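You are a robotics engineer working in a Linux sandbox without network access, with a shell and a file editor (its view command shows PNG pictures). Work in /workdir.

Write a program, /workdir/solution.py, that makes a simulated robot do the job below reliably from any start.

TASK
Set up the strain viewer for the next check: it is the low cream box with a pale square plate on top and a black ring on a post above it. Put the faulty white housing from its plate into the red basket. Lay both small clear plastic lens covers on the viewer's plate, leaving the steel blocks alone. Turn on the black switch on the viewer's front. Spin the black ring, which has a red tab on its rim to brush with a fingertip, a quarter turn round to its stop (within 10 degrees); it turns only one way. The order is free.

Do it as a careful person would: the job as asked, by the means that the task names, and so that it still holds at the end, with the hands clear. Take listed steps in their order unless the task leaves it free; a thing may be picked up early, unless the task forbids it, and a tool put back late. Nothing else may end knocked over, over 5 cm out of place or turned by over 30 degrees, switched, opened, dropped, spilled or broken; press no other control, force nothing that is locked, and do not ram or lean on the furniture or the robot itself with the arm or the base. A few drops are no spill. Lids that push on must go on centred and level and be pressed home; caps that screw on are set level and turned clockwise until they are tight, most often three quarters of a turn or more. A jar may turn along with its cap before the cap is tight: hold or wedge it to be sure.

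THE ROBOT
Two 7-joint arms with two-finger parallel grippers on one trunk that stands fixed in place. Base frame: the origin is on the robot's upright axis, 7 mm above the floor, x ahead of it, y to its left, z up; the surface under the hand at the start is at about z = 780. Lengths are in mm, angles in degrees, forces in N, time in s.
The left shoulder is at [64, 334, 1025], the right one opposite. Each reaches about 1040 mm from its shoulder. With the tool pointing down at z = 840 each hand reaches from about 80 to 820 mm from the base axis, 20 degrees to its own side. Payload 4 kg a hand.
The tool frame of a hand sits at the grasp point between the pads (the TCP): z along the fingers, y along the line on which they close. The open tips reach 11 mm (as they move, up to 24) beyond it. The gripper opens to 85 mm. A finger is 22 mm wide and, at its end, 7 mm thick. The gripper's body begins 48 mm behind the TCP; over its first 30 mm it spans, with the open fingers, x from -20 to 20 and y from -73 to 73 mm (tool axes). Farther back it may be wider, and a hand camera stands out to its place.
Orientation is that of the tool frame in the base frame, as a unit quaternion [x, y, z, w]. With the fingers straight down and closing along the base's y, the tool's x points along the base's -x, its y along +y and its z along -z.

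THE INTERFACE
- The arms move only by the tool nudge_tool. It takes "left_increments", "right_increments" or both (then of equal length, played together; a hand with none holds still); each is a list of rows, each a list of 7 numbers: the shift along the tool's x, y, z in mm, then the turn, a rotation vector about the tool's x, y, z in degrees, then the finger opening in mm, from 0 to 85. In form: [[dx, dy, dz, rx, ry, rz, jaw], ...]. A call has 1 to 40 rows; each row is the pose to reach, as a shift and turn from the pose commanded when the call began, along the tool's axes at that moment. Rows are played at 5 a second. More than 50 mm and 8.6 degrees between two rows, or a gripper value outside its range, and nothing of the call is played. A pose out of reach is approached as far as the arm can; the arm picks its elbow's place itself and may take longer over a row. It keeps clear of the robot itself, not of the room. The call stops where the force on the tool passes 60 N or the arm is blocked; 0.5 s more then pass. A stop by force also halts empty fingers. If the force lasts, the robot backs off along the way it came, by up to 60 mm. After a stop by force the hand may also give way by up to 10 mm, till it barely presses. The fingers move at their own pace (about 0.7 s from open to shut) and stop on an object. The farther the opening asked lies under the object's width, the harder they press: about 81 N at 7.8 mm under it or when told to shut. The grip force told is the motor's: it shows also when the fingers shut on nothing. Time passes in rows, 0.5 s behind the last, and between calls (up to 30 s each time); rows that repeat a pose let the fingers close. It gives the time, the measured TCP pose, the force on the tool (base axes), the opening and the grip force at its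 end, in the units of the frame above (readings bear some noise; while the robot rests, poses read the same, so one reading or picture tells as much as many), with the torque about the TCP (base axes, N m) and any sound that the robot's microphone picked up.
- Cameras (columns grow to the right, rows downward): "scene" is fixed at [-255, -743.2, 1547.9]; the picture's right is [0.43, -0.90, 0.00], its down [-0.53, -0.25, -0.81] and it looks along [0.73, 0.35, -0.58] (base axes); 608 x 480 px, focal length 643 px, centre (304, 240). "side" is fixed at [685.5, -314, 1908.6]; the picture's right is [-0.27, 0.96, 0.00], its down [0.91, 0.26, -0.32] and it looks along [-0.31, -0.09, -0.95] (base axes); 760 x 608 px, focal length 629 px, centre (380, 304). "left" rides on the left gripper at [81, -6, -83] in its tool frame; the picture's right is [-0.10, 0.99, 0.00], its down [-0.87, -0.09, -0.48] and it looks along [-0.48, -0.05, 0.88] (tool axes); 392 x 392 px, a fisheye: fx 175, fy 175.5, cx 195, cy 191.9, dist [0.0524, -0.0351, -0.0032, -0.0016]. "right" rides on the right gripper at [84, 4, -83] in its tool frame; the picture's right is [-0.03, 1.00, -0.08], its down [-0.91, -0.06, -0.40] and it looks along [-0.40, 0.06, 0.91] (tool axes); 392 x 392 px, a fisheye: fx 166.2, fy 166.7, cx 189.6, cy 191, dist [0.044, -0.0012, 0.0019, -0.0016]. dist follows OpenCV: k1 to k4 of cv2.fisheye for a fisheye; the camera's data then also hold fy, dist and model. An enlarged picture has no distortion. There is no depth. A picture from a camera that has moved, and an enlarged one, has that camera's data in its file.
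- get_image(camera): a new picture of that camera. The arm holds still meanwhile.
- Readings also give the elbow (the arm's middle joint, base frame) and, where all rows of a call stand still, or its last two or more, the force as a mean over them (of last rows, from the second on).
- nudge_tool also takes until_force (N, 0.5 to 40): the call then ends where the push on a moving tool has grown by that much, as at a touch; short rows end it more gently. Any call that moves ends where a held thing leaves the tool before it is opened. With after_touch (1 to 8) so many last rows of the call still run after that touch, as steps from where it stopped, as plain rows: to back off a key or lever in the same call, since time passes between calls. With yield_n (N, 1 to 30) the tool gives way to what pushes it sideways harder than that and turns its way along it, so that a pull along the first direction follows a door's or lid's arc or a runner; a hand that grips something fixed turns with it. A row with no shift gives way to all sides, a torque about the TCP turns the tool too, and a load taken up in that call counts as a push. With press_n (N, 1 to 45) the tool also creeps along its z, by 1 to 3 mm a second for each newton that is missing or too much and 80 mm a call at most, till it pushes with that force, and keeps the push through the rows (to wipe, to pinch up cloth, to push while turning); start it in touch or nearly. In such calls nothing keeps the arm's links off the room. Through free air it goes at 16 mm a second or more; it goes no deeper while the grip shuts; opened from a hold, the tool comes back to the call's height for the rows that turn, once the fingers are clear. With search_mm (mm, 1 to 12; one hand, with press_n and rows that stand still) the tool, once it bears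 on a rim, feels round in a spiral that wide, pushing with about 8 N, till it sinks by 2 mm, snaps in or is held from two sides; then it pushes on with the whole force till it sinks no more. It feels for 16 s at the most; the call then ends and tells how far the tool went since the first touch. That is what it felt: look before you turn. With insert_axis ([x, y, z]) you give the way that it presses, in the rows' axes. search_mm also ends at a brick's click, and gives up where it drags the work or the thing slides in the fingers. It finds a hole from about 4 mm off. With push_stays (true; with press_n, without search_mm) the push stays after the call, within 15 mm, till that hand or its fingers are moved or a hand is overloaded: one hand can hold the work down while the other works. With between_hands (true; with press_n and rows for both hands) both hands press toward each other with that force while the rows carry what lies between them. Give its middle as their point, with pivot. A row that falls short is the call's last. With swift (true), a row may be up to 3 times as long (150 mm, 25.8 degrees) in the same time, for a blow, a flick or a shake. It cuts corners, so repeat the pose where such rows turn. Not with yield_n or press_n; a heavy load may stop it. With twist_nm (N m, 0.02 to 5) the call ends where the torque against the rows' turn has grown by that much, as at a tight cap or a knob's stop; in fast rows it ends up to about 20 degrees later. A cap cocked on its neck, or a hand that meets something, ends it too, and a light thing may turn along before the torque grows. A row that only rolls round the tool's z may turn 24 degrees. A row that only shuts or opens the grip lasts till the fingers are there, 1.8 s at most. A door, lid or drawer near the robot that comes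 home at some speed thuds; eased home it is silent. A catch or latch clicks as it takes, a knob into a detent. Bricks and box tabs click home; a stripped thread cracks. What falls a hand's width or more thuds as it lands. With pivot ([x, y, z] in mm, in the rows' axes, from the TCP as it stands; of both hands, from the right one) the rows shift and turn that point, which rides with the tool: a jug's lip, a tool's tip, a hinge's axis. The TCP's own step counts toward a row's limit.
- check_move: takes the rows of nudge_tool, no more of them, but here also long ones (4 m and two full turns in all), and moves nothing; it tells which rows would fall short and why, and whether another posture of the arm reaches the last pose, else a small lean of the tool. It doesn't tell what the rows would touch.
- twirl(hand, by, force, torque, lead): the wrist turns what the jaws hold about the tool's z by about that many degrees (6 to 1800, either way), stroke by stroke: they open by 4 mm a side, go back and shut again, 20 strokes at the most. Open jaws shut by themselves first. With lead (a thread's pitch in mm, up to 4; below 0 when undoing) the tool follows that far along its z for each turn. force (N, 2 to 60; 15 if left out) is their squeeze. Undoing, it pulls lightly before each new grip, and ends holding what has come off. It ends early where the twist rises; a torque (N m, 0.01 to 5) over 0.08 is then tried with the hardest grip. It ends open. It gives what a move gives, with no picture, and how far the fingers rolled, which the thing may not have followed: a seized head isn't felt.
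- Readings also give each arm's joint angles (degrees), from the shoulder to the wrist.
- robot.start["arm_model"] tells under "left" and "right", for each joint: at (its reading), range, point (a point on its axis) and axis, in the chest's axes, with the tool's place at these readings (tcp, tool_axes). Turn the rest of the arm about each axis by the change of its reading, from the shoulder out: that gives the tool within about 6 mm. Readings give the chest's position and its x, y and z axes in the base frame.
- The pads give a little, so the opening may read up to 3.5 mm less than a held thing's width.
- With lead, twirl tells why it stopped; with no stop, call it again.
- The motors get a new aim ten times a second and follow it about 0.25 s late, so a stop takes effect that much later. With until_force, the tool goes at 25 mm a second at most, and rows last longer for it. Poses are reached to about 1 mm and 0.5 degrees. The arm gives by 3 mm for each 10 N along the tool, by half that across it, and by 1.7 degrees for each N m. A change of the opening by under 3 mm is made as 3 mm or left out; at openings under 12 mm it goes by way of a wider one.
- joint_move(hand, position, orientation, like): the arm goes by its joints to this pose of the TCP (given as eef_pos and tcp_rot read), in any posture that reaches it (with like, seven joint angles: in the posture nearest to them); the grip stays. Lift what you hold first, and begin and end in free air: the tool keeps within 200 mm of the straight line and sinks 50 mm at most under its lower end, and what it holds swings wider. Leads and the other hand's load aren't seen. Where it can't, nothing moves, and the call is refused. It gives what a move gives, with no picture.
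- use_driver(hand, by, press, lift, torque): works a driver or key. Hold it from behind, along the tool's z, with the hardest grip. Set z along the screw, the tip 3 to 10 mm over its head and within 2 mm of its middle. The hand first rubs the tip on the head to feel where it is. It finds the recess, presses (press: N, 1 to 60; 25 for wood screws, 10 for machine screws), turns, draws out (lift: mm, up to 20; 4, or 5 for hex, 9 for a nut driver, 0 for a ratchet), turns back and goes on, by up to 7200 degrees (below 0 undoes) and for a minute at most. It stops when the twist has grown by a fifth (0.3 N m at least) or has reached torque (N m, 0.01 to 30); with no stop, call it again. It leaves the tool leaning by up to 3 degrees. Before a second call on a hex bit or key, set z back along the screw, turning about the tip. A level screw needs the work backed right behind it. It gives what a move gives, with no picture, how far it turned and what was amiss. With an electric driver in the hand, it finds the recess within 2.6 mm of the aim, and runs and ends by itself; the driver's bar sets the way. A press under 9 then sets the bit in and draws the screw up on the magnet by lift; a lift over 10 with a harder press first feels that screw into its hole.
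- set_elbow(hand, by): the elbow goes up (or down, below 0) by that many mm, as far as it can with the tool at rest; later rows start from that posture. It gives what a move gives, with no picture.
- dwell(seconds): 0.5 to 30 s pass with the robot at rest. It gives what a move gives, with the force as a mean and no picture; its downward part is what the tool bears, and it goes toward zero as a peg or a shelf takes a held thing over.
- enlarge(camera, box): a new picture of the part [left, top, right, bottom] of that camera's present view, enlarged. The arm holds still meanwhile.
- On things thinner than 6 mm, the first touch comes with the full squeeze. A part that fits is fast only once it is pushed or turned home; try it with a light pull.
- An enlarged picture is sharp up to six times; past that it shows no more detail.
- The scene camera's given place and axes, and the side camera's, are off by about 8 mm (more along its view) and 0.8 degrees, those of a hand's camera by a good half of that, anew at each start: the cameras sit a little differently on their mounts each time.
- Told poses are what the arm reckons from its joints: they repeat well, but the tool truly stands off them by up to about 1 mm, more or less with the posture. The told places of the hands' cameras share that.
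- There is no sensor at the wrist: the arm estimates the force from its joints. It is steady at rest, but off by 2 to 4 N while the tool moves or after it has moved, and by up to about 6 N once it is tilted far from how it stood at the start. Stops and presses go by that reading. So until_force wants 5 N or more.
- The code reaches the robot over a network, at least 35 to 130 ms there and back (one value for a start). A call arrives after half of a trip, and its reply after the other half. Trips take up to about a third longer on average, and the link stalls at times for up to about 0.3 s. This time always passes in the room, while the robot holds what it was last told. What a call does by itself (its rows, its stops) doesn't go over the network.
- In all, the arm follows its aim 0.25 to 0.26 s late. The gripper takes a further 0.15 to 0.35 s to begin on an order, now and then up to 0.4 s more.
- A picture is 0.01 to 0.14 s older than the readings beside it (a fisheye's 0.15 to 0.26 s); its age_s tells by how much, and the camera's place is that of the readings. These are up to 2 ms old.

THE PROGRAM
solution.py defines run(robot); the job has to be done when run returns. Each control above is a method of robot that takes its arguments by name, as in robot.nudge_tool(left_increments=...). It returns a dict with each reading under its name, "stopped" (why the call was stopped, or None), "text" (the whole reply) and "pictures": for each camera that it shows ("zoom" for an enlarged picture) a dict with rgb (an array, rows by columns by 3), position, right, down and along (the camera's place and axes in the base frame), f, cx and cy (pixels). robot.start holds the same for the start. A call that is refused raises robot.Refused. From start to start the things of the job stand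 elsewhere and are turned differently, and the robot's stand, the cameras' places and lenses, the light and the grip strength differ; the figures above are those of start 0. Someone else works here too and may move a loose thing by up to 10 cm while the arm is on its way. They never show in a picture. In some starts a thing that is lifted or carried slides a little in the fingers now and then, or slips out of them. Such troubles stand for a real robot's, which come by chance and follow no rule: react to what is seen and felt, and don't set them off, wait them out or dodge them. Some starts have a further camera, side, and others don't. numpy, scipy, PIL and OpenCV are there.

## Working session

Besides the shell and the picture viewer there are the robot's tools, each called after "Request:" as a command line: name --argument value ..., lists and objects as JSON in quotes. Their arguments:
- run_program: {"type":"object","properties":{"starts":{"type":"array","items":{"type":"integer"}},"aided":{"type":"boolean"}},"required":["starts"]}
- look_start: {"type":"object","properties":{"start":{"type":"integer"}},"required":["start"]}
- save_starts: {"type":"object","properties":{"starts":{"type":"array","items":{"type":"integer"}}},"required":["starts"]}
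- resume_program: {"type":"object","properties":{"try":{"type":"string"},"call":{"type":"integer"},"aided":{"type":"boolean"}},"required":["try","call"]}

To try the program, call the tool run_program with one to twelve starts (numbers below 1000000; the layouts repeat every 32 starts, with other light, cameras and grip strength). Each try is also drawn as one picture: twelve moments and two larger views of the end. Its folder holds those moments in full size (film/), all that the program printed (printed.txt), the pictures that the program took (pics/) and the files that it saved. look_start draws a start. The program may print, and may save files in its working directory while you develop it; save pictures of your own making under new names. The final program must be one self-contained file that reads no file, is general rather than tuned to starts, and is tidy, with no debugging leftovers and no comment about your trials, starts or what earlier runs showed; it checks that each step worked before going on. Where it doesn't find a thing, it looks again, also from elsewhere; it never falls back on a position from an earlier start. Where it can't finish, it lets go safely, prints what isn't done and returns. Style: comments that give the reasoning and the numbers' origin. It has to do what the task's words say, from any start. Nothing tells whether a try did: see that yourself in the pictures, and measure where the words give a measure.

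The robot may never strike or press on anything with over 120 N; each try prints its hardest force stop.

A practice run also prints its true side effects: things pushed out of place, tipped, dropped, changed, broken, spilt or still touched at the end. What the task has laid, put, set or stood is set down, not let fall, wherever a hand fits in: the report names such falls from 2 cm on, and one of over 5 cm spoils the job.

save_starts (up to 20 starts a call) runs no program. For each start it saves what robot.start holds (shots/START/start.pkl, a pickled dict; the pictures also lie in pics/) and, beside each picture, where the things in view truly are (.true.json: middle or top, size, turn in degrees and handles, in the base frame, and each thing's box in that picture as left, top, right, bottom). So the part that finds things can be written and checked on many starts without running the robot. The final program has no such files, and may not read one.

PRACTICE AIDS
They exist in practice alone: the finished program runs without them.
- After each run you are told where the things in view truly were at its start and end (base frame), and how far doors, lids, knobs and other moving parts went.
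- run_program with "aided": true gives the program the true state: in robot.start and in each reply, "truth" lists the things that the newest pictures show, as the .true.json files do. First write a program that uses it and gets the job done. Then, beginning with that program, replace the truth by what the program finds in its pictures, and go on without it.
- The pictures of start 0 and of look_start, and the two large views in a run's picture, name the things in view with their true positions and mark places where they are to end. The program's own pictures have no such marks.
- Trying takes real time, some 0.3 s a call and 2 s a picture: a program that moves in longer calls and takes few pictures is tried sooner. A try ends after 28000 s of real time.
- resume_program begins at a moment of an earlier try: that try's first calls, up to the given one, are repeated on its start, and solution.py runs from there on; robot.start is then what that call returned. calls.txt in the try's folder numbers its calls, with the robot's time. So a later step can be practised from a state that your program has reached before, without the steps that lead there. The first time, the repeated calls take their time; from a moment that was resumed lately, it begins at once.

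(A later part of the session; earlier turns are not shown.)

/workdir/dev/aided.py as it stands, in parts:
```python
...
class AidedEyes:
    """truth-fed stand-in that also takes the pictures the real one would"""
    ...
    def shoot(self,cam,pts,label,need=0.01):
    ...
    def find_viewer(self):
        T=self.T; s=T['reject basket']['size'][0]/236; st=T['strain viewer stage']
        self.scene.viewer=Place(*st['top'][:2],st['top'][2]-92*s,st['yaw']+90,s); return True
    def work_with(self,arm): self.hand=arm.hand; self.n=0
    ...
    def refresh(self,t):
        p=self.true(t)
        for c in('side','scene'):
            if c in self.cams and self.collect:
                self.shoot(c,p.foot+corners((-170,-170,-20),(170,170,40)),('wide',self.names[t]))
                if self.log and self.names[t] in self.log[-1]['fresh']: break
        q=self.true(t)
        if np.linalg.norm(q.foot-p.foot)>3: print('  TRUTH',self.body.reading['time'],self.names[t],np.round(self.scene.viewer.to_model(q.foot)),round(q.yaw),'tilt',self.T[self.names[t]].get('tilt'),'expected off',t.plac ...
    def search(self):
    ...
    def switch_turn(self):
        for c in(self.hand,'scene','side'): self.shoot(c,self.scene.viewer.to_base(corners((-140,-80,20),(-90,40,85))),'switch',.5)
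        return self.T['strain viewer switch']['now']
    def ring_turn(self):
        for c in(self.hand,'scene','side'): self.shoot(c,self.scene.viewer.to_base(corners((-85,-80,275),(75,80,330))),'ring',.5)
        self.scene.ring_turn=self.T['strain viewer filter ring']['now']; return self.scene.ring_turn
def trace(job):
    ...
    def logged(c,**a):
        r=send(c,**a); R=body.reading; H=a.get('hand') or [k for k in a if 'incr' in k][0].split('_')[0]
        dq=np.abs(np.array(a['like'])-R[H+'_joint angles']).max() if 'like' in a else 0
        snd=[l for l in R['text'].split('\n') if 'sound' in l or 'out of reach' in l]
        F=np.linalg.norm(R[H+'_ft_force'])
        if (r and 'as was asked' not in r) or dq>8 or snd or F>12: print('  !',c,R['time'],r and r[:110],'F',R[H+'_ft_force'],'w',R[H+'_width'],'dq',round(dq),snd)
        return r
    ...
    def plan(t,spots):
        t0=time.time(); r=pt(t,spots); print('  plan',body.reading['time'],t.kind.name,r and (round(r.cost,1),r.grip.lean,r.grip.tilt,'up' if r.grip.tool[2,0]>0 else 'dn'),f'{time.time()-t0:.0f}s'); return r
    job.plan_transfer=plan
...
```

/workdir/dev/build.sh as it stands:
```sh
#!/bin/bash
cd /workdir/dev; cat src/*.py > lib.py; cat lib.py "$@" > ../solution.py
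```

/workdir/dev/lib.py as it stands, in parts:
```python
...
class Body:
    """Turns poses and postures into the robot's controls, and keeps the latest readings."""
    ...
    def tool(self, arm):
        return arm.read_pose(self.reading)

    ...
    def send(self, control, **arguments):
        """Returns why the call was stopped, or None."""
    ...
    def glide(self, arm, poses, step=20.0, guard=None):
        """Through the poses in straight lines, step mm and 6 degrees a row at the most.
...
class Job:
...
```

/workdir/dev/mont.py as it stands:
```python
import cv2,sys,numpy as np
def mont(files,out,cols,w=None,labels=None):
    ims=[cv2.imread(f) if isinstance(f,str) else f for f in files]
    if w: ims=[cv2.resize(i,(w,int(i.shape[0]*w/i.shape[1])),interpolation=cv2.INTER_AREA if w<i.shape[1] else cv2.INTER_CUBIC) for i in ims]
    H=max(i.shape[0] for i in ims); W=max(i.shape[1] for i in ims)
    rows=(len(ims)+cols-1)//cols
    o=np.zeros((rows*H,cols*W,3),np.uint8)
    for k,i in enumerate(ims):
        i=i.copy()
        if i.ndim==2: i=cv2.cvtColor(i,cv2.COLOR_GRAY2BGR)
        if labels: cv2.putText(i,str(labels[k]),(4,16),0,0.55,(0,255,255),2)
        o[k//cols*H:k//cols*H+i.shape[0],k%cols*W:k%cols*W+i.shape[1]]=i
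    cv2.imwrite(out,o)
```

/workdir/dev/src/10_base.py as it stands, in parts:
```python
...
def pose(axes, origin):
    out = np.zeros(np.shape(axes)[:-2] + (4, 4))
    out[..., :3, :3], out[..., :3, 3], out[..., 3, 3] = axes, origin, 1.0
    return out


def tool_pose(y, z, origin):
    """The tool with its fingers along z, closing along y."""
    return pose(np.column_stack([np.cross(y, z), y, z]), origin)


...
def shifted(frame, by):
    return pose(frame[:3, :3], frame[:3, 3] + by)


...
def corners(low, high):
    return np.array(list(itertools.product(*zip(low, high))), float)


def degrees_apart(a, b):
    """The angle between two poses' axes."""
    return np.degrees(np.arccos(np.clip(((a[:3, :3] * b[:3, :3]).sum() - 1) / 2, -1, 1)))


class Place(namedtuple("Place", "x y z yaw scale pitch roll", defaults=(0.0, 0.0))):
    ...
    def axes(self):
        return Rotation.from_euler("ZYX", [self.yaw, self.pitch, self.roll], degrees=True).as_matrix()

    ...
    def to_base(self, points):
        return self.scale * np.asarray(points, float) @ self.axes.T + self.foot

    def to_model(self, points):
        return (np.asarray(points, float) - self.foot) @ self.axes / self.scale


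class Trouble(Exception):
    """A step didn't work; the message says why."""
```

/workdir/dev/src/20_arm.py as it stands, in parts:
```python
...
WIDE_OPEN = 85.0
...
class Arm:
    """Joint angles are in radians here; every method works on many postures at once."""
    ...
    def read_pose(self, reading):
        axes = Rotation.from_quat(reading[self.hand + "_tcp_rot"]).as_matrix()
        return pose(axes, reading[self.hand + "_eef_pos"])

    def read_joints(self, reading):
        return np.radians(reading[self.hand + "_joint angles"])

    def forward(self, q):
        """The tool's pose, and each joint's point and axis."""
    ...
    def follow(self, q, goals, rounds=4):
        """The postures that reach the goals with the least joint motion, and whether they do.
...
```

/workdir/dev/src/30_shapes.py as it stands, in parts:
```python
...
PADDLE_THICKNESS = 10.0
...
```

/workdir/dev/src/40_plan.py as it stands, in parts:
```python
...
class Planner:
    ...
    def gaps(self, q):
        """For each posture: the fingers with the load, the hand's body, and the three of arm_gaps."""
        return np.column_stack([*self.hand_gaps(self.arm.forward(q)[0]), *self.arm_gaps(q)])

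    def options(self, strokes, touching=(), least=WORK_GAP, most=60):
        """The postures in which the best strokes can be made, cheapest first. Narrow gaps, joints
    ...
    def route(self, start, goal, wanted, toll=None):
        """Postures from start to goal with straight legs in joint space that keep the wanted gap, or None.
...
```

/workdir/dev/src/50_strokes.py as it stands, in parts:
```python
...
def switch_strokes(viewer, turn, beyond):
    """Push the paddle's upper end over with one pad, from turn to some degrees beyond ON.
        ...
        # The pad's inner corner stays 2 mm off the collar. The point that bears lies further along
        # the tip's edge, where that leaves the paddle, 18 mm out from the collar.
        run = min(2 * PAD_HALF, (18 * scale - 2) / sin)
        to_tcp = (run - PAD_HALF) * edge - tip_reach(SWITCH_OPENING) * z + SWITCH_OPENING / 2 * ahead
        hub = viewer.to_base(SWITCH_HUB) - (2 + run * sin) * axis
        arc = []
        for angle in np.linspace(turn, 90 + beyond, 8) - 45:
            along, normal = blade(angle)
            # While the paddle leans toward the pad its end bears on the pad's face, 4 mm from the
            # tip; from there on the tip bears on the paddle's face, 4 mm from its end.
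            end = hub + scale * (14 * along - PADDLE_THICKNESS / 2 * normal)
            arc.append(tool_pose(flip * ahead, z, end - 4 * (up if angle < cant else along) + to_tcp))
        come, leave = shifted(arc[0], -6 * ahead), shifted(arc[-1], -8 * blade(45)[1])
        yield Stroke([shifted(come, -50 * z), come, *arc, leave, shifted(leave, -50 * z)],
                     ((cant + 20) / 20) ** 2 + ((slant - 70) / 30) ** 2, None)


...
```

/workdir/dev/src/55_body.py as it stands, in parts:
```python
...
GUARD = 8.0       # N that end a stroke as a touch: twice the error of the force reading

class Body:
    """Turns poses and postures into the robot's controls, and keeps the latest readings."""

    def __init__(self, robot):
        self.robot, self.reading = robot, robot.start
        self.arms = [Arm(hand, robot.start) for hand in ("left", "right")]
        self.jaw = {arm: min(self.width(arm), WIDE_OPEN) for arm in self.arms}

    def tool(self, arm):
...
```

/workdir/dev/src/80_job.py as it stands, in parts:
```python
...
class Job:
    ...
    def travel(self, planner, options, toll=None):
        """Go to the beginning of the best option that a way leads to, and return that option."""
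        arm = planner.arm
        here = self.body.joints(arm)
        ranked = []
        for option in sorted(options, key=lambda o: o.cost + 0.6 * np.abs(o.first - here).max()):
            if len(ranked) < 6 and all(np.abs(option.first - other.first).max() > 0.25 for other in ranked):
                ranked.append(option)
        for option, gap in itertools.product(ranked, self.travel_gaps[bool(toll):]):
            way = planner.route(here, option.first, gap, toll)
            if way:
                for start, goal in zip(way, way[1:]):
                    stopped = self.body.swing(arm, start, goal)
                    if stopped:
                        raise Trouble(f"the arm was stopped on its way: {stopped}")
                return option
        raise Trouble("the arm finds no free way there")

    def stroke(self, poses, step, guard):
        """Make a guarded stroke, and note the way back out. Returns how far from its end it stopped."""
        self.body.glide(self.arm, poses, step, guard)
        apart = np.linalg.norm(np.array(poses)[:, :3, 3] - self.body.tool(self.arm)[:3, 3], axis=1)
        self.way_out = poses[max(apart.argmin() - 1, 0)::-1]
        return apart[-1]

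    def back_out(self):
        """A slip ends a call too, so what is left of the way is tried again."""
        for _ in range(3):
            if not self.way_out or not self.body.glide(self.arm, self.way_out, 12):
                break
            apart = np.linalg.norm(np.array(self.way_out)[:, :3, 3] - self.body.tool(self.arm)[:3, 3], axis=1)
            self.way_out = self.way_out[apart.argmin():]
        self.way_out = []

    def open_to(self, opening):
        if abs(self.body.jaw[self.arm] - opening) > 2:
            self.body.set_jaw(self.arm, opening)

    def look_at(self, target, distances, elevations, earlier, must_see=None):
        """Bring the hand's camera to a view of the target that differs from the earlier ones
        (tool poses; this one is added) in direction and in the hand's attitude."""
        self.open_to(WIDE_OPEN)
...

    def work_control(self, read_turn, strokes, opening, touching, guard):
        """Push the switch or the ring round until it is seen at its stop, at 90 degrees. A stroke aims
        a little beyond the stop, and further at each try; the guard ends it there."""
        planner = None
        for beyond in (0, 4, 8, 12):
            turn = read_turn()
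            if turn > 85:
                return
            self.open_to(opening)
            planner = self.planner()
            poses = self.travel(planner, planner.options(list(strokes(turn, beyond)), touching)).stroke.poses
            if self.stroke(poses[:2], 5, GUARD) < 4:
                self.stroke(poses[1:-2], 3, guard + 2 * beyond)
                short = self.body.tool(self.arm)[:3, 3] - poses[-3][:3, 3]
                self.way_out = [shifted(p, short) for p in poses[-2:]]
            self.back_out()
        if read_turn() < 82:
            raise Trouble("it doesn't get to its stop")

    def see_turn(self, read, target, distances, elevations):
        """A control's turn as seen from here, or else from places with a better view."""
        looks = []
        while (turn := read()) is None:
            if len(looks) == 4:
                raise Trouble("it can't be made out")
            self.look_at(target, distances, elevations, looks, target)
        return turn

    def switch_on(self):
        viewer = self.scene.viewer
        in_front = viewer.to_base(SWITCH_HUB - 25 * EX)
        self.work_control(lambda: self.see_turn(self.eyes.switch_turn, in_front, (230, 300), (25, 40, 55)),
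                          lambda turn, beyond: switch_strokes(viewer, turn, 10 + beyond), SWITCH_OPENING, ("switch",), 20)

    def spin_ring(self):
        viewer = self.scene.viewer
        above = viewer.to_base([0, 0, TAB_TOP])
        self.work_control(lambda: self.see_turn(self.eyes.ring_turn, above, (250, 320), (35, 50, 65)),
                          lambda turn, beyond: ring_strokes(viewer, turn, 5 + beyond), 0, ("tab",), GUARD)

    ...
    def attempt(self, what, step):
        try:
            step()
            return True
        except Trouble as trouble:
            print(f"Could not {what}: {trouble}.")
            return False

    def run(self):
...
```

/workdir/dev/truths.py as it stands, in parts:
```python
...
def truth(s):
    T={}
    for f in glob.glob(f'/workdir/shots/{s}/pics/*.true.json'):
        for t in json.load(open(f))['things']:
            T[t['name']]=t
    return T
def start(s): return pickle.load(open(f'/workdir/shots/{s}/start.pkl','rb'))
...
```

View /workdir/dev/m1.png

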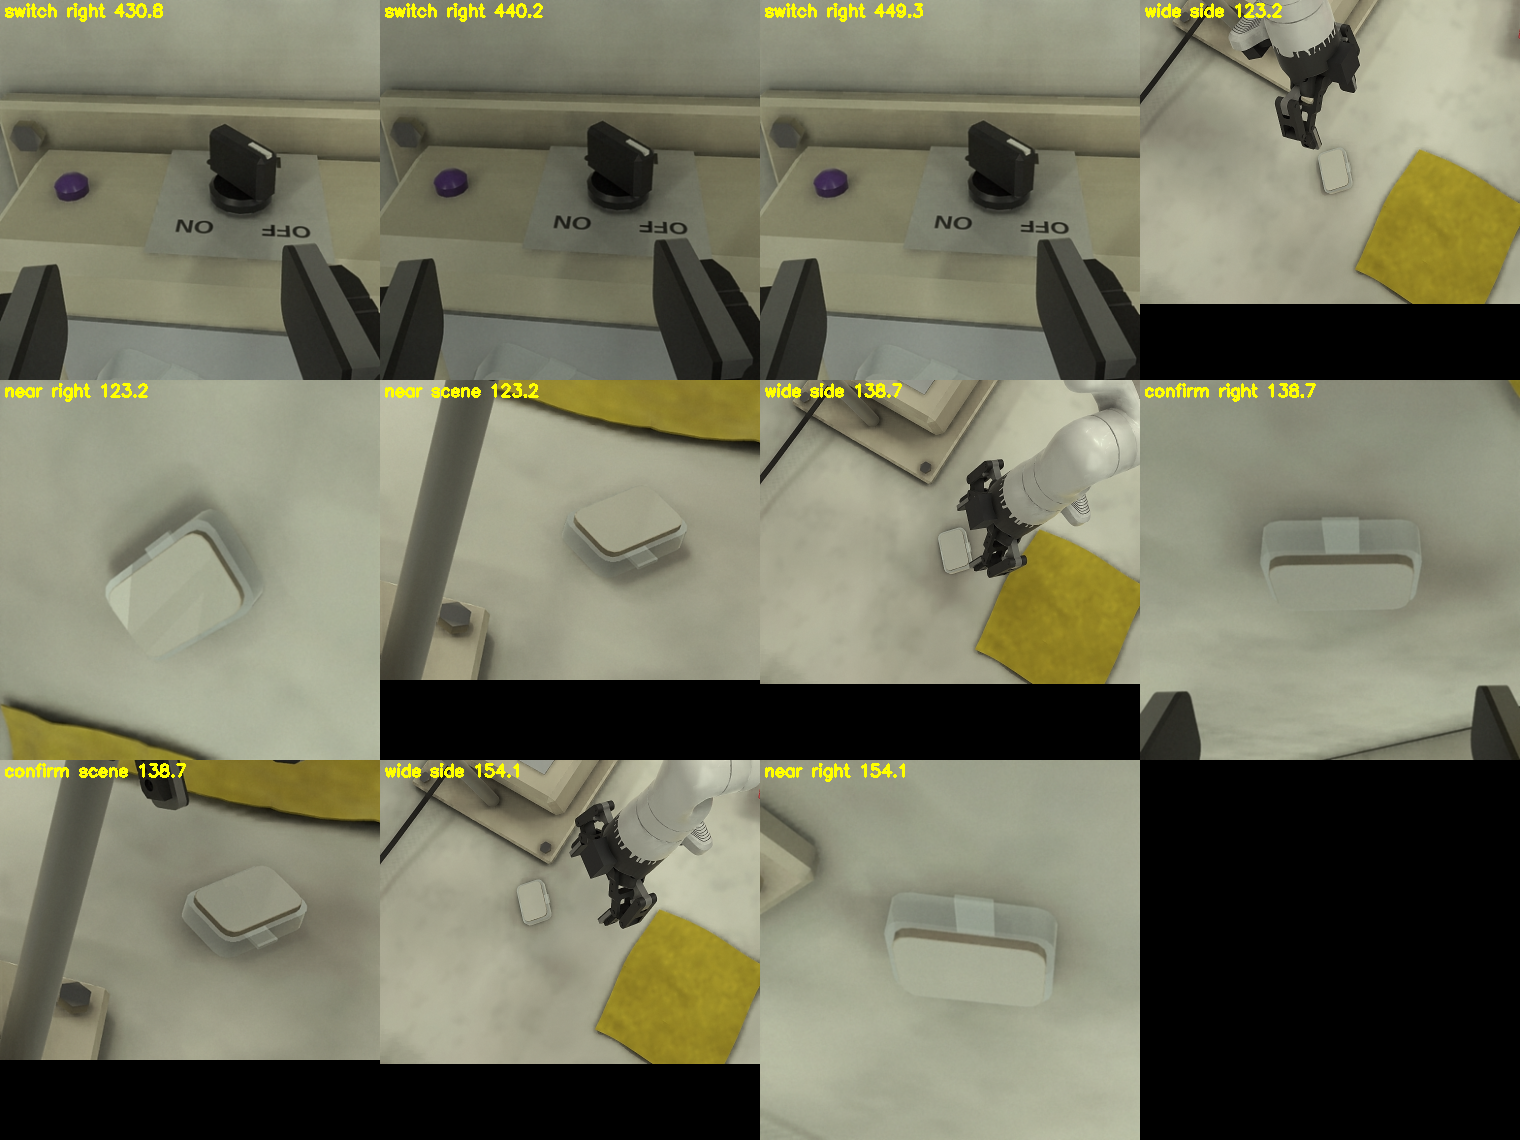

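View /workdir/runs/007_start5/film.png

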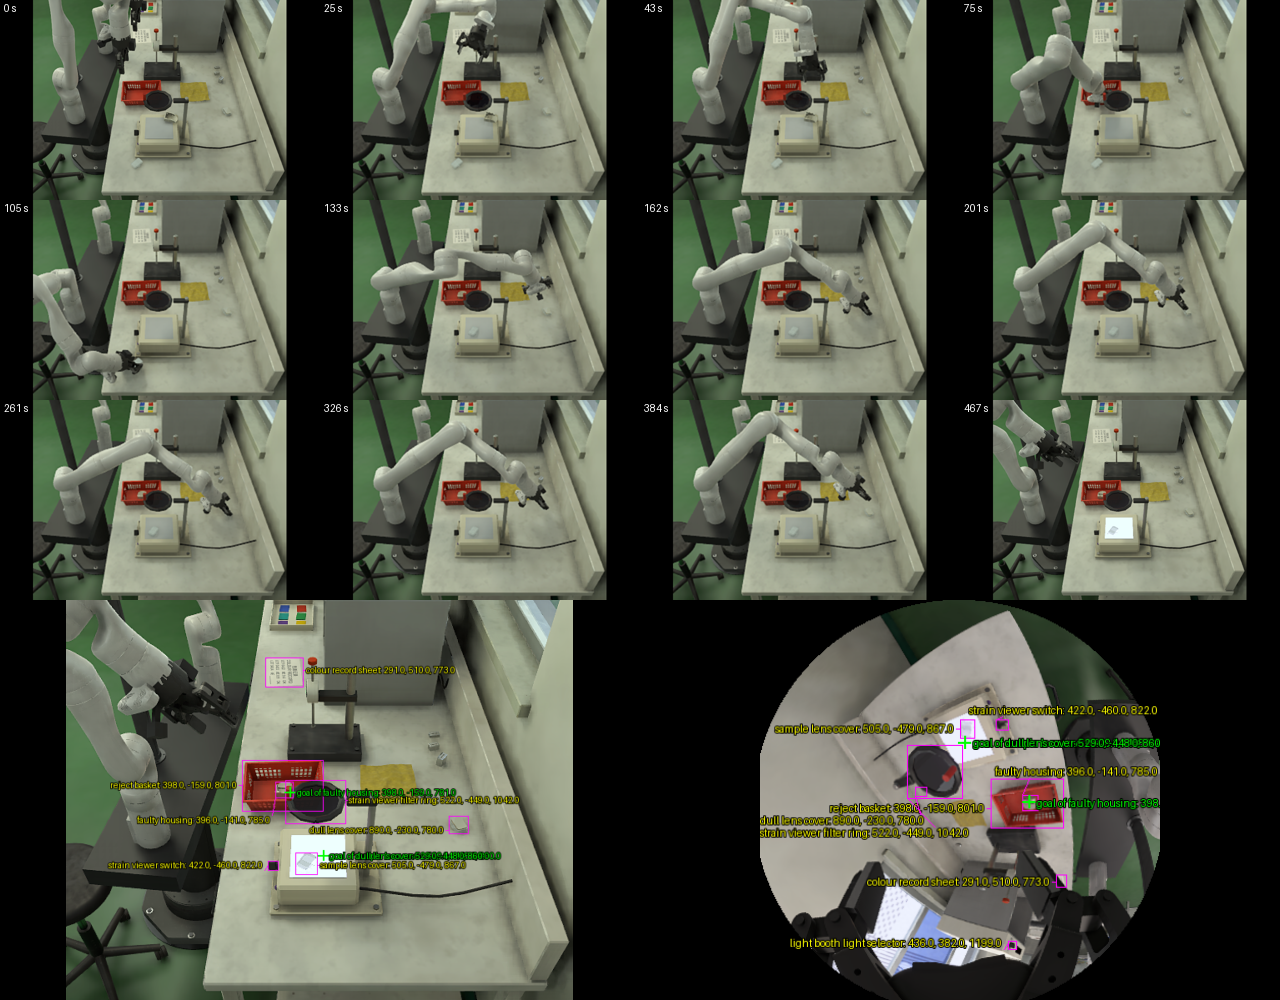

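```bash
cd /workdir/dev; awk '$2>405' ../runs/007_start5/calls.txt | grep -v enlarge | head -12;  awk '$2>150 && $2<172' ../runs/007_start5/calls.txt | grep -v enlarge; cat > probe2.py <<'E'
def run(robot):
    S=pickle.loads(START); S['truth']=list(pickle.loads(TR).values())
    now=robot.start; robot.start={**S,**{k:v for k,v in now.items() if k in('time',)}}
    body=Body(robot); eyes=AidedEyes(robot,body); job=Job(body,eyes); eyes.find_viewer()
    body.send('dwell',seconds=0.5); job.idle,job.arm=body.arms; arm=job.arm; eyes.work_with(arm); body.jaw[arm]=50
    v=eyes.scene.viewer; tool=body.tool(arm)
    ss=list(switch_strokes(v,0,10)); k=np.argmin([degrees_apart(s.poses[0],tool) for s in ss]); print(list(itertools.product(range(40, 91, 10), (-30, -20, -10, 0, 10), (1, -1)))[k])
    for p in ss[k].poses:
        body.glide(arm,[p],4,30); R=body.reading
        eyes.shoot('right',v.to_base(corners((-135,-30,30),(-100,30,85))),'switch')
        print(np.round(v.to_model(p[:3,3]),1),np.round(v.to_model(R['right_eef_pos']),1),round(degrees_apart(p,body.tool(arm)),1),R['right_ft_force'],R['right_width'],eyes.T['strain viewer switch']['now'])
E
python3 - <<'E'
from truths import *
S=start(5)
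for p in S['pictures'].values(): p['rgb']=np.zeros(p['rgb'].shape[:2]+(0,),np.uint8)
open('st.py','w').write(f"START={pickle.dumps(S)!r}\nTR={pickle.dumps(truth(5))!r}\n")
E
./build.sh aided.py st.py probe2.py
```

```text
350 407.6 s nudge_tool
351 410.4 s nudge_tool
352 412.8 s nudge_tool
355 415.2 s nudge_tool
356 418.7 s joint_move
357 421.3 s joint_move
358 423.0 s joint_move
359 425.8 s nudge_tool
360 429.0 s nudge_tool
361 430.8 s nudge_tool
365 432.2 s joint_move
366 435.0 s nudge_tool
185 150.2 s nudge_tool
186 152.6 s nudge_tool
188 154.8 s joint_move
190 156.9 s joint_move
192 162.0 s nudge_tool
193 164.6 s nudge_tool
194 167.0 s nudge_tool
195 169.2 s nudge_tool
196 170.7 s joint_move
```

Request:
resume_program --try "007_start5" --call 358 --aided true

```text
start 5: the program ran to its end; ended at 439 s after 25 calls; force stops 0; side effects: none; picture: runs/008_start5/film.png
truly, at the start (base frame, mm): faulty housing middle [583.0, -384.0, 869.0], turned -6.0 degrees; reject basket middle [398.0, -159.0, 801.0], turned 9.0 degrees; sample lens cover middle [443.0, -605.0, 780.0], turned 51.0 degrees; strain viewer stage top [529.0, -448.0, 860.0], turned -84.0 degrees; dull lens cover middle [877.0, -226.0, 780.0], turned -66.0 degrees; strain viewer switch middle [422.0, -460.0, 822.0], turned to 0.0 degrees (shut 0.0, open 90.0); strain viewer filter ring middle [522.0, -449.0, 1042.0], turned to 0.0 degrees (shut 0.0, open 90.0); thickness gauge plunger middle [456.0, 69.0, 1012.0], slid to -0.0 (shut 0.0, open 43.0)
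truly, at the end (base frame, mm): faulty housing middle [396.0, -141.0, 785.0], turned 94.0 degrees; reject basket middle [398.0, -159.0, 801.0], turned 9.0 degrees; sample lens cover middle [505.0, -479.0, 867.0], turned 66.0 degrees; strain viewer stage top [529.0, -448.0, 860.0], turned -84.0 degrees; dull lens cover middle [887.0, -232.0, 780.0], turned -67.0 degrees; strain viewer switch middle [422.0, -460.0, 822.0], turned to 0.6 degrees (shut 0.0, open 90.0); strain viewer filter ring middle [522.0, -449.0, 1042.0], turned to 0.0 degrees (shut 0.0, open 90.0); test bench third drawer middle [448.0, -447.0, 652.0], slid to 0.0 (shut 0.0, open 327.0); colour record sheet middle [291.0, 510.0, 773.0], its own corners [[206.0, 595.0, 772.0], [245.0, 399.0, 772.0], [376.0, 425.0, 772.0], [337.0, 621.0, 772.0]], 100% lying open
truly, parts that move: strain viewer switch turns from 0 (shut) to 90 (open) degrees: 0 at the start, 0 to 0.6 on the way, 0.6 at the end; strain viewer filter ring turns from 0 (shut) to 90 (open) degrees: 0 at the start, 0 to 0 on the way, 0 at the end; thickness gauge plunger slides from 0 (shut) to 43 (open) mm: -0 at the start, -0 to -0 on the way, -0 at the end; test bench third drawer slides from 0 (shut) to 327 (open) mm: 0 at the start, 0 to 0 on the way, 0 at the end
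(80, -10, -1)
[-134.6    6.   131.2] [-133.8    5.5  131.4] 0.4 [-1.6, 0.0, -1.3] 50.4 0.0
[-125.4   -3.1   80.2] [-125.9   -2.    80. ] 0.4 [-2.3, -0.2, 0.0] 50.4 0.0
[-125.4   -9.3   81.2] [-125.   -9.   81.] 0.4 [0.3, 0.0, -1.1] 50.4 0.0
[-125.4  -11.3   84.4] [-125.1   -9.1   82.7] 0.5 [-0.9, 4.1, -2.4] 50.8 0.0
[-125.4  -14.    86.9] [-126.2  -13.6   88.6] 0.4 [-0.5, 6.7, -1.8] 51.2 0.0
[-125.4  -16.6   88.6] [-126.   -14.1   88.5] 0.5 [-2.3, 9.4, 0.1] 51.6 0.0
[-125.4  -19.1   89.7] [-125.6  -14.6   88.4] 0.5 [-4.9, 16.6, -0.6] 52.4 0.1
[-125.4  -21.9   90. ] [-125.5  -17.1   90.1] 1.1 [-6.1, 22.1, 0.7] 53.2 0.2
[-125.4  -24.6   89.7] [-125.6  -17.8   90. ] 1.1 [-8.0, 25.4, 2.5] 53.6 0.3
[-125.4  -27.1   88.7] [-125.8  -18.4   89.7] 1.7 [-10.1, 25.7, 11.4] 54.0 0.4
[-125.4  -21.2   94.7] [-125.7  -17.7   90.7] 0.5 [-7.4, 24.6, 1.2] 53.6 0.4
[-134.6  -12.2  145.8] [-133.1  -39.8  150.7] 5.6 [-0.9, -0.4, -1.4] 50.8 0.6
```

```bash
cd /workdir/dev; python3 - <<'E'
from mont import *; import glob
F=sorted(glob.glob('../runs/008_start5/pics/*zoom.png'))[-12:]
G=sorted(glob.glob('../runs/006_start0/pics/*zoom.png'))
mont([F[i] for i in (0,1,2,3,5,7,9,10)],'m1.png',4,labels=[0,1,2,3,5,7,9,10])
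E
```

```text
(no output)
```

View /workdir/dev/m1.png

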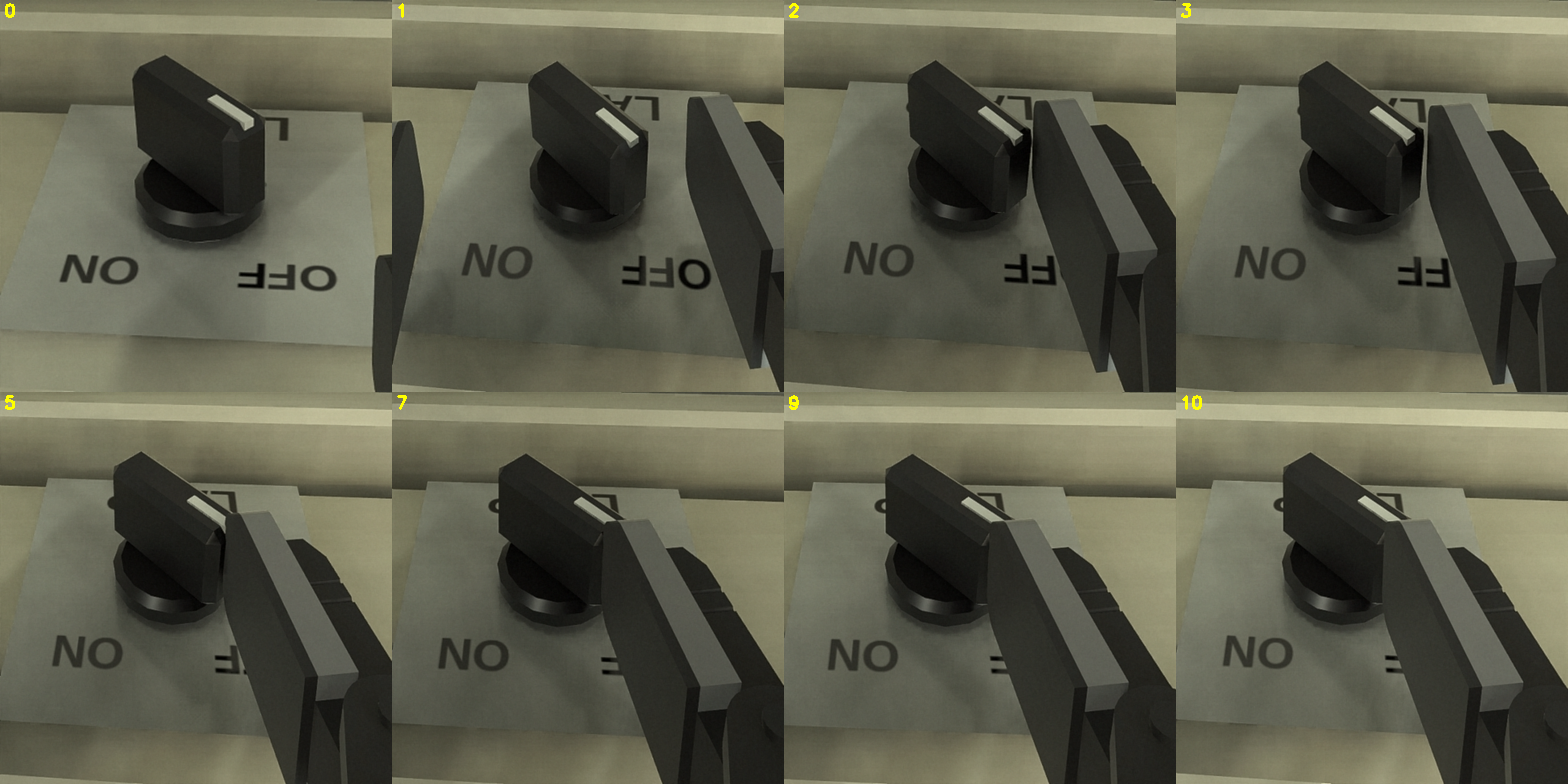

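```bash
cd /workdir/dev; python3 - <<'E'
p='src/50_strokes.py'; s=open(p).read()
old=s[s.index("            # While the paddle leans toward"):s.index("        come, leave =")]
new='''            # While the paddle leans toward the pad, its end bears on the pad's face; the tip reaches
            # well past it, or it would ride up on the end. Later the tip bears on the paddle's face,
            # and reaches less far, for a longer lever.
            end = hub + scale * (14 * along - PADDLE_THICKNESS / 2 * normal)
            past = scale * np.interp(angle, (-25, 15), (8.5, 5.5))
            arc.append(tool_pose(flip * ahead, z, end - past * (up if angle < cant else along) + to_tcp))
'''
s=s.replace(old,new)
open(p,'w').write(s)

p='src/55_body.py'; s=open(p).read()
s=s[:s.index("class Body:")]+'''class Refusal(Trouble):
    pass


class Body:
    """Turns poses and postures into the robot's controls, and keeps the latest readings."""

    def __init__(self, robot):
        self.robot, self.reading = robot, robot.start
        self.arms = [Arm(hand, robot.start) for hand in ("left", "right")]
        self.jaw = {arm: min(self.width(arm), WIDE_OPEN) for arm in self.arms}
        self.aim = {arm: self.tool(arm) for arm in self.arms}     # rows count from the pose last commanded

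    def tool(self, arm):
        return arm.read_pose(self.reading)

    def joints(self, arm):
        return arm.read_joints(self.reading)

    def width(self, arm):
        return self.reading[arm.hand + "_width"]

    def force(self, arm):
        return np.array(self.reading[arm.hand + "_ft_force"])

    def send(self, control, **arguments):
        """Returns why the call was stopped, or None."""
        try:
            reply = getattr(self.robot, control)(**arguments)
        except self.robot.Refused as refusal:
            raise Refusal(f"the robot refused a move ({refusal})") from None
        self.reading = {**self.reading, **reply}
        return reply["stopped"]

    def note_aim(self, arm, goal):
        cut_short = self.reading["stopped"] or "out of reach" in self.reading["text"]
        self.aim[arm] = self.tool(arm) if cut_short else goal

    def glide(self, arm, poses, step=20.0, guard=None):
        """Through the poses in straight lines, step mm and 6 degrees a row at the most.
        Returns why it was stopped, or None."""
        path = [self.aim[arm]]
        for goal in poses:
            here = path[-1]
            shift, turn = goal[:3, 3] - here[:3, 3], Rotation.from_matrix(here[:3, :3].T @ goal[:3, :3]).as_rotvec()
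            count = int(max(np.linalg.norm(shift) / step, np.degrees(np.linalg.norm(turn)) / 6)) + 1
            path += [pose(here[:3, :3] @ Rotation.from_rotvec(t * turn).as_matrix(), here[:3, 3] + t * shift)
                     for t in np.arange(1, count + 1) / count]
        for first in range(1, len(path), 40):
            part = path[first:first + 40]
            steps = np.linalg.inv(self.aim[arm]) @ np.array(part)
            rows = np.column_stack([steps[:, :3, 3], Rotation.from_matrix(steps[:, :3, :3]).as_rotvec(degrees=True),
                                    np.full(len(steps), self.jaw[arm])])
            arguments = {arm.hand + "_increments": rows.tolist(), **({"until_force": guard} if guard else {})}
            stopped = self.send("nudge_tool", **arguments)
            self.note_aim(arm, part[-1])
            if stopped:
                return stopped
        return None

    def set_jaw(self, arm, opening):
        """The gripper may take 0.75 s to begin and 0.7 s to move, so the pose is held for six rows."""
        self.jaw[arm] = float(np.clip(opening, 0, WIDE_OPEN))
        self.send("nudge_tool", **{arm.hand + "_increments": [[0, 0, 0, 0, 0, 0, self.jaw[arm]]] * 6})
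        self.note_aim(arm, self.aim[arm])

    def go_to(self, arm, posture):
        """Returns why it was stopped, or None."""
        goal = arm.forward(posture)[0][0]
        stopped = self.send("joint_move", hand=arm.hand, position=goal[:3, 3].tolist(),
                            orientation=Rotation.from_matrix(goal[:3, :3]).as_quat().tolist(),
                            like=np.degrees(posture).tolist())
        self.note_aim(arm, goal)
        return stopped


'''
open(p,'w').write(s)

p='src/80_job.py'; s=open(p).read()
s=s.replace('''                for start, goal in zip(way, way[1:]):
                    stopped = self.body.swing(arm, start, goal)
                    if stopped:
                        raise Trouble(f"the arm was stopped on its way: {stopped}")
                return option
        raise Trouble("the arm finds no free way there")
''','''                for start, goal in zip(way, way[1:]):
                    self.swing(planner, start, goal)
                return option
        raise Trouble("the arm finds no free way there")

    def swing(self, planner, start, goal):
        """One leg of a route. joint_move goes straight in joint space as long as the tool neither
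        strays nor sinks much, so a leg that would is halved. So is one that it refuses, as it does
        close to things; the short piece that is left is made as a guarded glide."""
        arm, t, size = planner.arm, np.linspace(0, 1, 13)[:, None], np.degrees(np.abs(goal - start).max())
        tools = arm.forward(start + t * (goal - start))[0]
        trail = tools[:, :3, 3]
        stray = np.linalg.norm(trail - trail[0] - t * (trail[-1] - trail[0]), axis=1).max()
        halve, stopped = stray > 120 or trail[[0, -1], 2].min() - trail[:, 2].min() > 30 or size > 95, None
        if not halve:
            try:
                stopped = self.body.go_to(arm, goal)
            except Refusal:
                halve = size > 10
                if not halve:
                    posture, reached = arm.follow(self.body.joints(arm)[None], tools[-1:])
                    if not reached[0] or planner.gaps(posture).min() < min(planner.gaps(goal).min(), 0) - 5:
                        raise
                    stopped = self.body.glide(arm, tools[4::4], 5, 2 * GUARD)
        if stopped:
            raise Trouble(f"the arm was stopped on its way ({stopped})")
        if halve:
            self.swing(planner, start, (start + goal) / 2)
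            self.swing(planner, (start + goal) / 2, goal)
''')
old=s[s.index("    def work_control("):s.index("    def see_turn(")]
new='''    def press_along(self, poses, most):
        """Follow the poses against a resistance, until the push has grown by most newtons. The arm
        gives about 1 mm for each, so its aim is put ahead by as much as it lags."""
        lead, at_rest = np.zeros(3), self.body.force(self.arm)
        for goal in poses:
            for _ in range(5):
                self.body.glide(self.arm, [shifted(goal, lead)], 4)
                if np.linalg.norm(self.body.force(self.arm) - at_rest) > most:
                    return
                lag = goal[:3, 3] - self.body.tool(self.arm)[:3, 3]
                if np.linalg.norm(lag) < 2.2:
                    break
                lead += 0.8 * lag

    def work_control(self, read_turn, strokes, opening, touching, push):
        """Push the switch or the ring round until it is seen at its stop, at 90 degrees. A stroke aims
        a little beyond the stop, and further at each try."""
        for beyond in (0, 6, 12, 18):
            turn = read_turn()
            if turn > 85:
                return
            self.open_to(opening)
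            planner = self.planner()
            poses = self.travel(planner, planner.options(list(strokes(turn, beyond)), touching)).stroke.poses
            if self.stroke(poses[:2], 5, GUARD) < 4:
                self.way_out = poses[-2:]
                push(poses[2:-2])
                # Where it got stuck, the finger leaves from there.
                short = self.body.tool(self.arm)[:3, 3] - poses[-3][:3, 3]
                self.way_out = [shifted(p, short) for p in poses[-2:]]
            self.back_out()
        if read_turn() < 82:
            raise Trouble("it doesn't get to its stop")

'''
s=s.replace(old,new)
s=s.replace('''SWITCH_OPENING, ("switch",), 20)''','''SWITCH_OPENING, ("switch",),
                          lambda arc: self.press_along(arc, 25))''')
s=s.replace('''5 + beyond), 0, ("tab",), GUARD)''','''5 + beyond / 2), 0, ("tab",),
                          lambda arc: self.body.glide(self.arm, arc, 4, 12))''')
s=s.replace('''            print(f"Could not {what}: {trouble}.")
''','''            print(f"Could not {what}: {trouble}.")
            self.back_out()
''')
open(p,'w').write(s)

p='aided.py'; s=open(p).read()
s=s.replace('''        return self.T['strain viewer switch']['now']''','''        if not self.fresh('strain viewer switch'): return None
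        return self.T['strain viewer switch']['now']
    def fresh(self,n): return not self.collect or any(n in e['fresh'] and e['cam']==self.hand for e in self.log[-3:] if e['reading']['time']==self.body.reading['time'])''')
s=s.replace('''        self.scene.ring_turn=''','''        if not self.fresh('strain viewer filter ring'): return None
        self.scene.ring_turn=''')
s=s.replace("round(r.cost,1)","round(float(r.cost),1)").replace("F>12","F>9")
s=s.replace("if np.linalg.norm(q.foot-p.foot)>3: print","if np.linalg.norm(q.foot-p.foot)>3 and np.linalg.norm(q.foot-t.place.foot)>3: print")
s=s.replace("        r=send(c,**a); R=","        try: r=send(c,**a)\n        except Refusal as e: print('  refused',c,body.reading['time']); raise\n        R=")
open(p,'w').write(s)
p='probe2.py'; s=open(p).read()
s=s[:s.index("    v=eyes.scene.viewer")]+'''    body.aim[arm]=body.tool(arm); job.travel_gaps=(40,22,12); g=body.glide; v=eyes.scene.viewer
    def gl(*a):
        r=g(*a); R=body.reading; eyes.shoot('right',v.to_base(corners((-135,-30,30),(-100,30,85))),'switch')
        print(np.round(v.to_model(body.aim[arm][:3,3]),1),np.round(v.to_model(R['right_eef_pos']),1),R['right_ft_force'],R['right_width'],eyes.T['strain viewer switch']['now']); return r
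    body.glide=gl
    job.switch_on()
'''
open(p,'w').write(s)
E
./build.sh aided.py st.py probe2.py; grep -v "plan.*float" a.txt | uniq | sed -n '68,200p' | grep -v "^The strain\|  sim"
```

```text
LAYOUT 22 1 [([0.0, 73.0], 20), ([-12.0, 316.0], 178), ([-103.0, -202.0], -33), ([-98.0, 206.0], 92)]
  plan 119 lens cover None 2s
LAYOUT 23 1 [([50.0, 36.0], 7), ([-140.0, 333.0], 116), ([91.0, -190.0], -42), ([327.0, 268.0], 83)]
LAYOUT 24 1 [([-56.0, 28.0], -35), ([-45.0, 260.0], 106), ([-157.0, -156.0], 7), ([261.0, 106.0], -78)]
LAYOUT 25 1 [([-25.0, 47.0], 22), ([-123.0, 274.0], 107), ([-127.0, -192.0], 18), ([295.0, 88.0], -67)]
LAYOUT 26 1 [([-24.0, 50.0], 18), ([-87.0, 311.0], -76), ([-59.0, -217.0], -35), ([240.0, 107.0], 90)]
LAYOUT 27 1 [([-2.0, 41.0], 63), ([-82.0, 256.0], 127), ([-8.0, -172.0], -22), ([316.0, 112.0], 14)]
LAYOUT 28 1 [([18.0, -38.0], -122), ([-151.0, 265.0], 75), ([-104.0, -176.0], -22), ([117.0, 167.0], 24)]
LAYOUT 29 1 [([31.0, -43.0], -124), ([-87.0, 281.0], 96), ([-196.0, -95.0], -24), ([106.0, 270.0], 22)]
LAYOUT 30 1 [([-6.0, -26.0], -131), ([-149.0, 346.0], -5), ([-162.0, -112.0], 15), ([76.0, 173.0], 11)]
LAYOUT 31 1 [([64.0, -53.0], -127), ([-183.0, 414.0], -92), ([-120.0, -157.0], 19), ([190.0, 207.0], 15)]
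```

Request:
resume_program --try "007_start5" --call 358 --aided true

```text
start 5: the program crashed; ended at 473 s after 90 calls; force stops 0; side effects: none; picture: runs/009_start5/film.png
truly, at the start (base frame, mm): faulty housing middle [583.0, -384.0, 869.0], turned -6.0 degrees; reject basket middle [398.0, -159.0, 801.0], turned 9.0 degrees; sample lens cover middle [443.0, -605.0, 780.0], turned 51.0 degrees; strain viewer stage top [529.0, -448.0, 860.0], turned -84.0 degrees; dull lens cover middle [877.0, -226.0, 780.0], turned -66.0 degrees; strain viewer switch middle [422.0, -460.0, 822.0], turned to 0.0 degrees (shut 0.0, open 90.0); strain viewer filter ring middle [522.0, -449.0, 1042.0], turned to 0.0 degrees (shut 0.0, open 90.0); thickness gauge plunger middle [456.0, 69.0, 1012.0], slid to -0.0 (shut 0.0, open 43.0)
truly, at the end (base frame, mm): faulty housing middle [396.0, -141.0, 785.0], turned 94.0 degrees; reject basket middle [398.0, -159.0, 801.0], turned 9.0 degrees; sample lens cover middle [505.0, -479.0, 867.0], turned 66.0 degrees; strain viewer stage top [529.0, -448.0, 860.0], turned -84.0 degrees; dull lens cover middle [887.0, -232.0, 780.0], turned -67.0 degrees; strain viewer switch middle [422.0, -460.0, 822.0], turned to 1.2 degrees (shut 0.0, open 90.0); strain viewer filter ring middle [522.0, -449.0, 1042.0], turned to 0.0 degrees (shut 0.0, open 90.0); test bench third drawer middle [448.0, -447.0, 652.0], slid to 0.0 (shut 0.0, open 327.0); colour record sheet middle [291.0, 510.0, 773.0], its own corners [[206.0, 595.0, 772.0], [245.0, 399.0, 772.0], [376.0, 425.0, 772.0], [337.0, 621.0, 772.0]], 100% lying open
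truly, parts that move: strain viewer switch turns from 0 (shut) to 90 (open) degrees: 0 at the start, 0 to 1.2 on the way, 1.2 at the end; strain viewer filter ring turns from 0 (shut) to 90 (open) degrees: 0 at the start, 0 to 0 on the way, 0 at the end; thickness gauge plunger slides from 0 (shut) to 43 (open) mm: -0 at the start, -0 to -0 on the way, -0 at the end; test bench third drawer slides from 0 (shut) to 327 (open) mm: 0 at the start, 0 to 0 on the way, 0 at the end
13.8, -20.1] 51.6 0.9
[-134.6    4.5  136.6] [-135.     4.6  137. ] [-0.1, -0.3, -1.2] 50.4 0.9
[-125.4   -3.9   76.1] [-125.5   -3.8   75.8] [0.0, -0.1, -1.1] 50.4 0.9
[-125.4  -10.1   77.2] [-125.3   -9.8   77.3] [0.8, 1.7, -0.9] 50.8 0.9
[-125.4  -12.4   80.6] [-125.7   -9.8   78.6] [0.8, 2.8, -6.1] 50.8 0.9
[-125.2  -14.5   82.2] [-125.6  -10.    79. ] [1.1, 6.1, -8.0] 51.2 0.9
[-125.   -16.5   83.5] [-125.7  -10.2   79. ] [-0.8, 8.6, -9.1] 51.2 0.9
[-124.8  -18.3   84.8] [-125.6  -10.3   79. ] [-0.7, 10.1, -11.6] 51.6 0.9
[-124.6  -20.    86.1] [-125.4  -10.6   79. ] [-0.3, 12.8, -16.1] 51.6 0.9
[-124.7  -24.4   90.9] [-125.5  -10.8   79.9] [2.3, 17.9, -23.2] 52.0 1.0
[-134.6    4.2  136.9] [-135.4    4.2  137. ] [-1.2, -0.9, -0.2] 50.4 1.1
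[-125.4   -3.9   76.2] [-125.7   -3.8   76.3] [-1.3, 0.7, -0.8] 50.4 1.1
[-125.4  -10.1   77.3] [-125.8  -10.    77.6] [-1.2, 0.8, 0.5] 50.4 1.1
[-125.4  -12.6   80.8] [-125.7  -10.    78.8] [-0.3, 4.6, -3.5] 50.8 1.0
[-125.1  -14.7   82.4] [-125.8  -10.2   79.1] [-2.4, 6.7, -6.3] 51.2 1.0
[-124.8  -16.6   83.8] [-125.6  -10.4   79.3] [-2.4, 9.5, -8.0] 51.2 1.0
[-124.7  -18.4   85. ] [-125.6  -10.5   79.1] [-2.2, 12.2, -12.3] 51.6 1.0
[-124.6  -20.    86.4] [-125.6  -10.4   79. ] [-1.9, 13.7, -14.8] 51.6 1.0
[-124.4  -25.    91.6] [-125.4  -10.9   80.5] [-0.5, 20.6, -22.2] 52.4 1.2
[-134.6    4.1  137.6] [-134.8    4.7  138. ] [0.3, -1.1, -0.4] 50.4 1.2
Traceback (most recent call last):
  File "solution.py", line 1378, in run
    job.switch_on()
    ~~~~~~~~~~~~~^^
  File "solution.py", line 1236, in switch_on
    self.work_control(lambda: self.see_turn(self.eyes.switch_turn, in_front, (230, 300), (25, 40, 55)),
    ~~~~~~~~~~~~~~~~~^^^^^^^^^^^^^^^^^^^^^^^^^^^^^^^^^^^^^^^^^^^^^^^^^^^^^^^^^^^^^^^^^^^^^^^^^^^^^^^^^^
  File "solution.py", line 1222, in work_control
    raise Trouble("it doesn't get to its stop")
<run_path>.Trouble: it doesn't get to its stop
```

```bash
cd /workdir/dev; python3 - <<'E'
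p='probe2.py'; s=open(p).read()
s=s.replace("    job.switch_on()\n",'''    tool=body.tool(arm); ss=list(switch_strokes(v,0,10)); k=np.argmin([degrees_apart(s.poses[0],tool) for s in ss])
    P=[shifted(p,-6*v.axes[:,0]) for p in ss[k].poses]
    body.glide(arm,P[:2],5); job.press_along(P[2:-2],48); body.glide(arm,P[-2:],5)
''')
open(p,'w').write(s)
E
./build.sh aided.py st.py probe2.py
```

```text
(no output)
```

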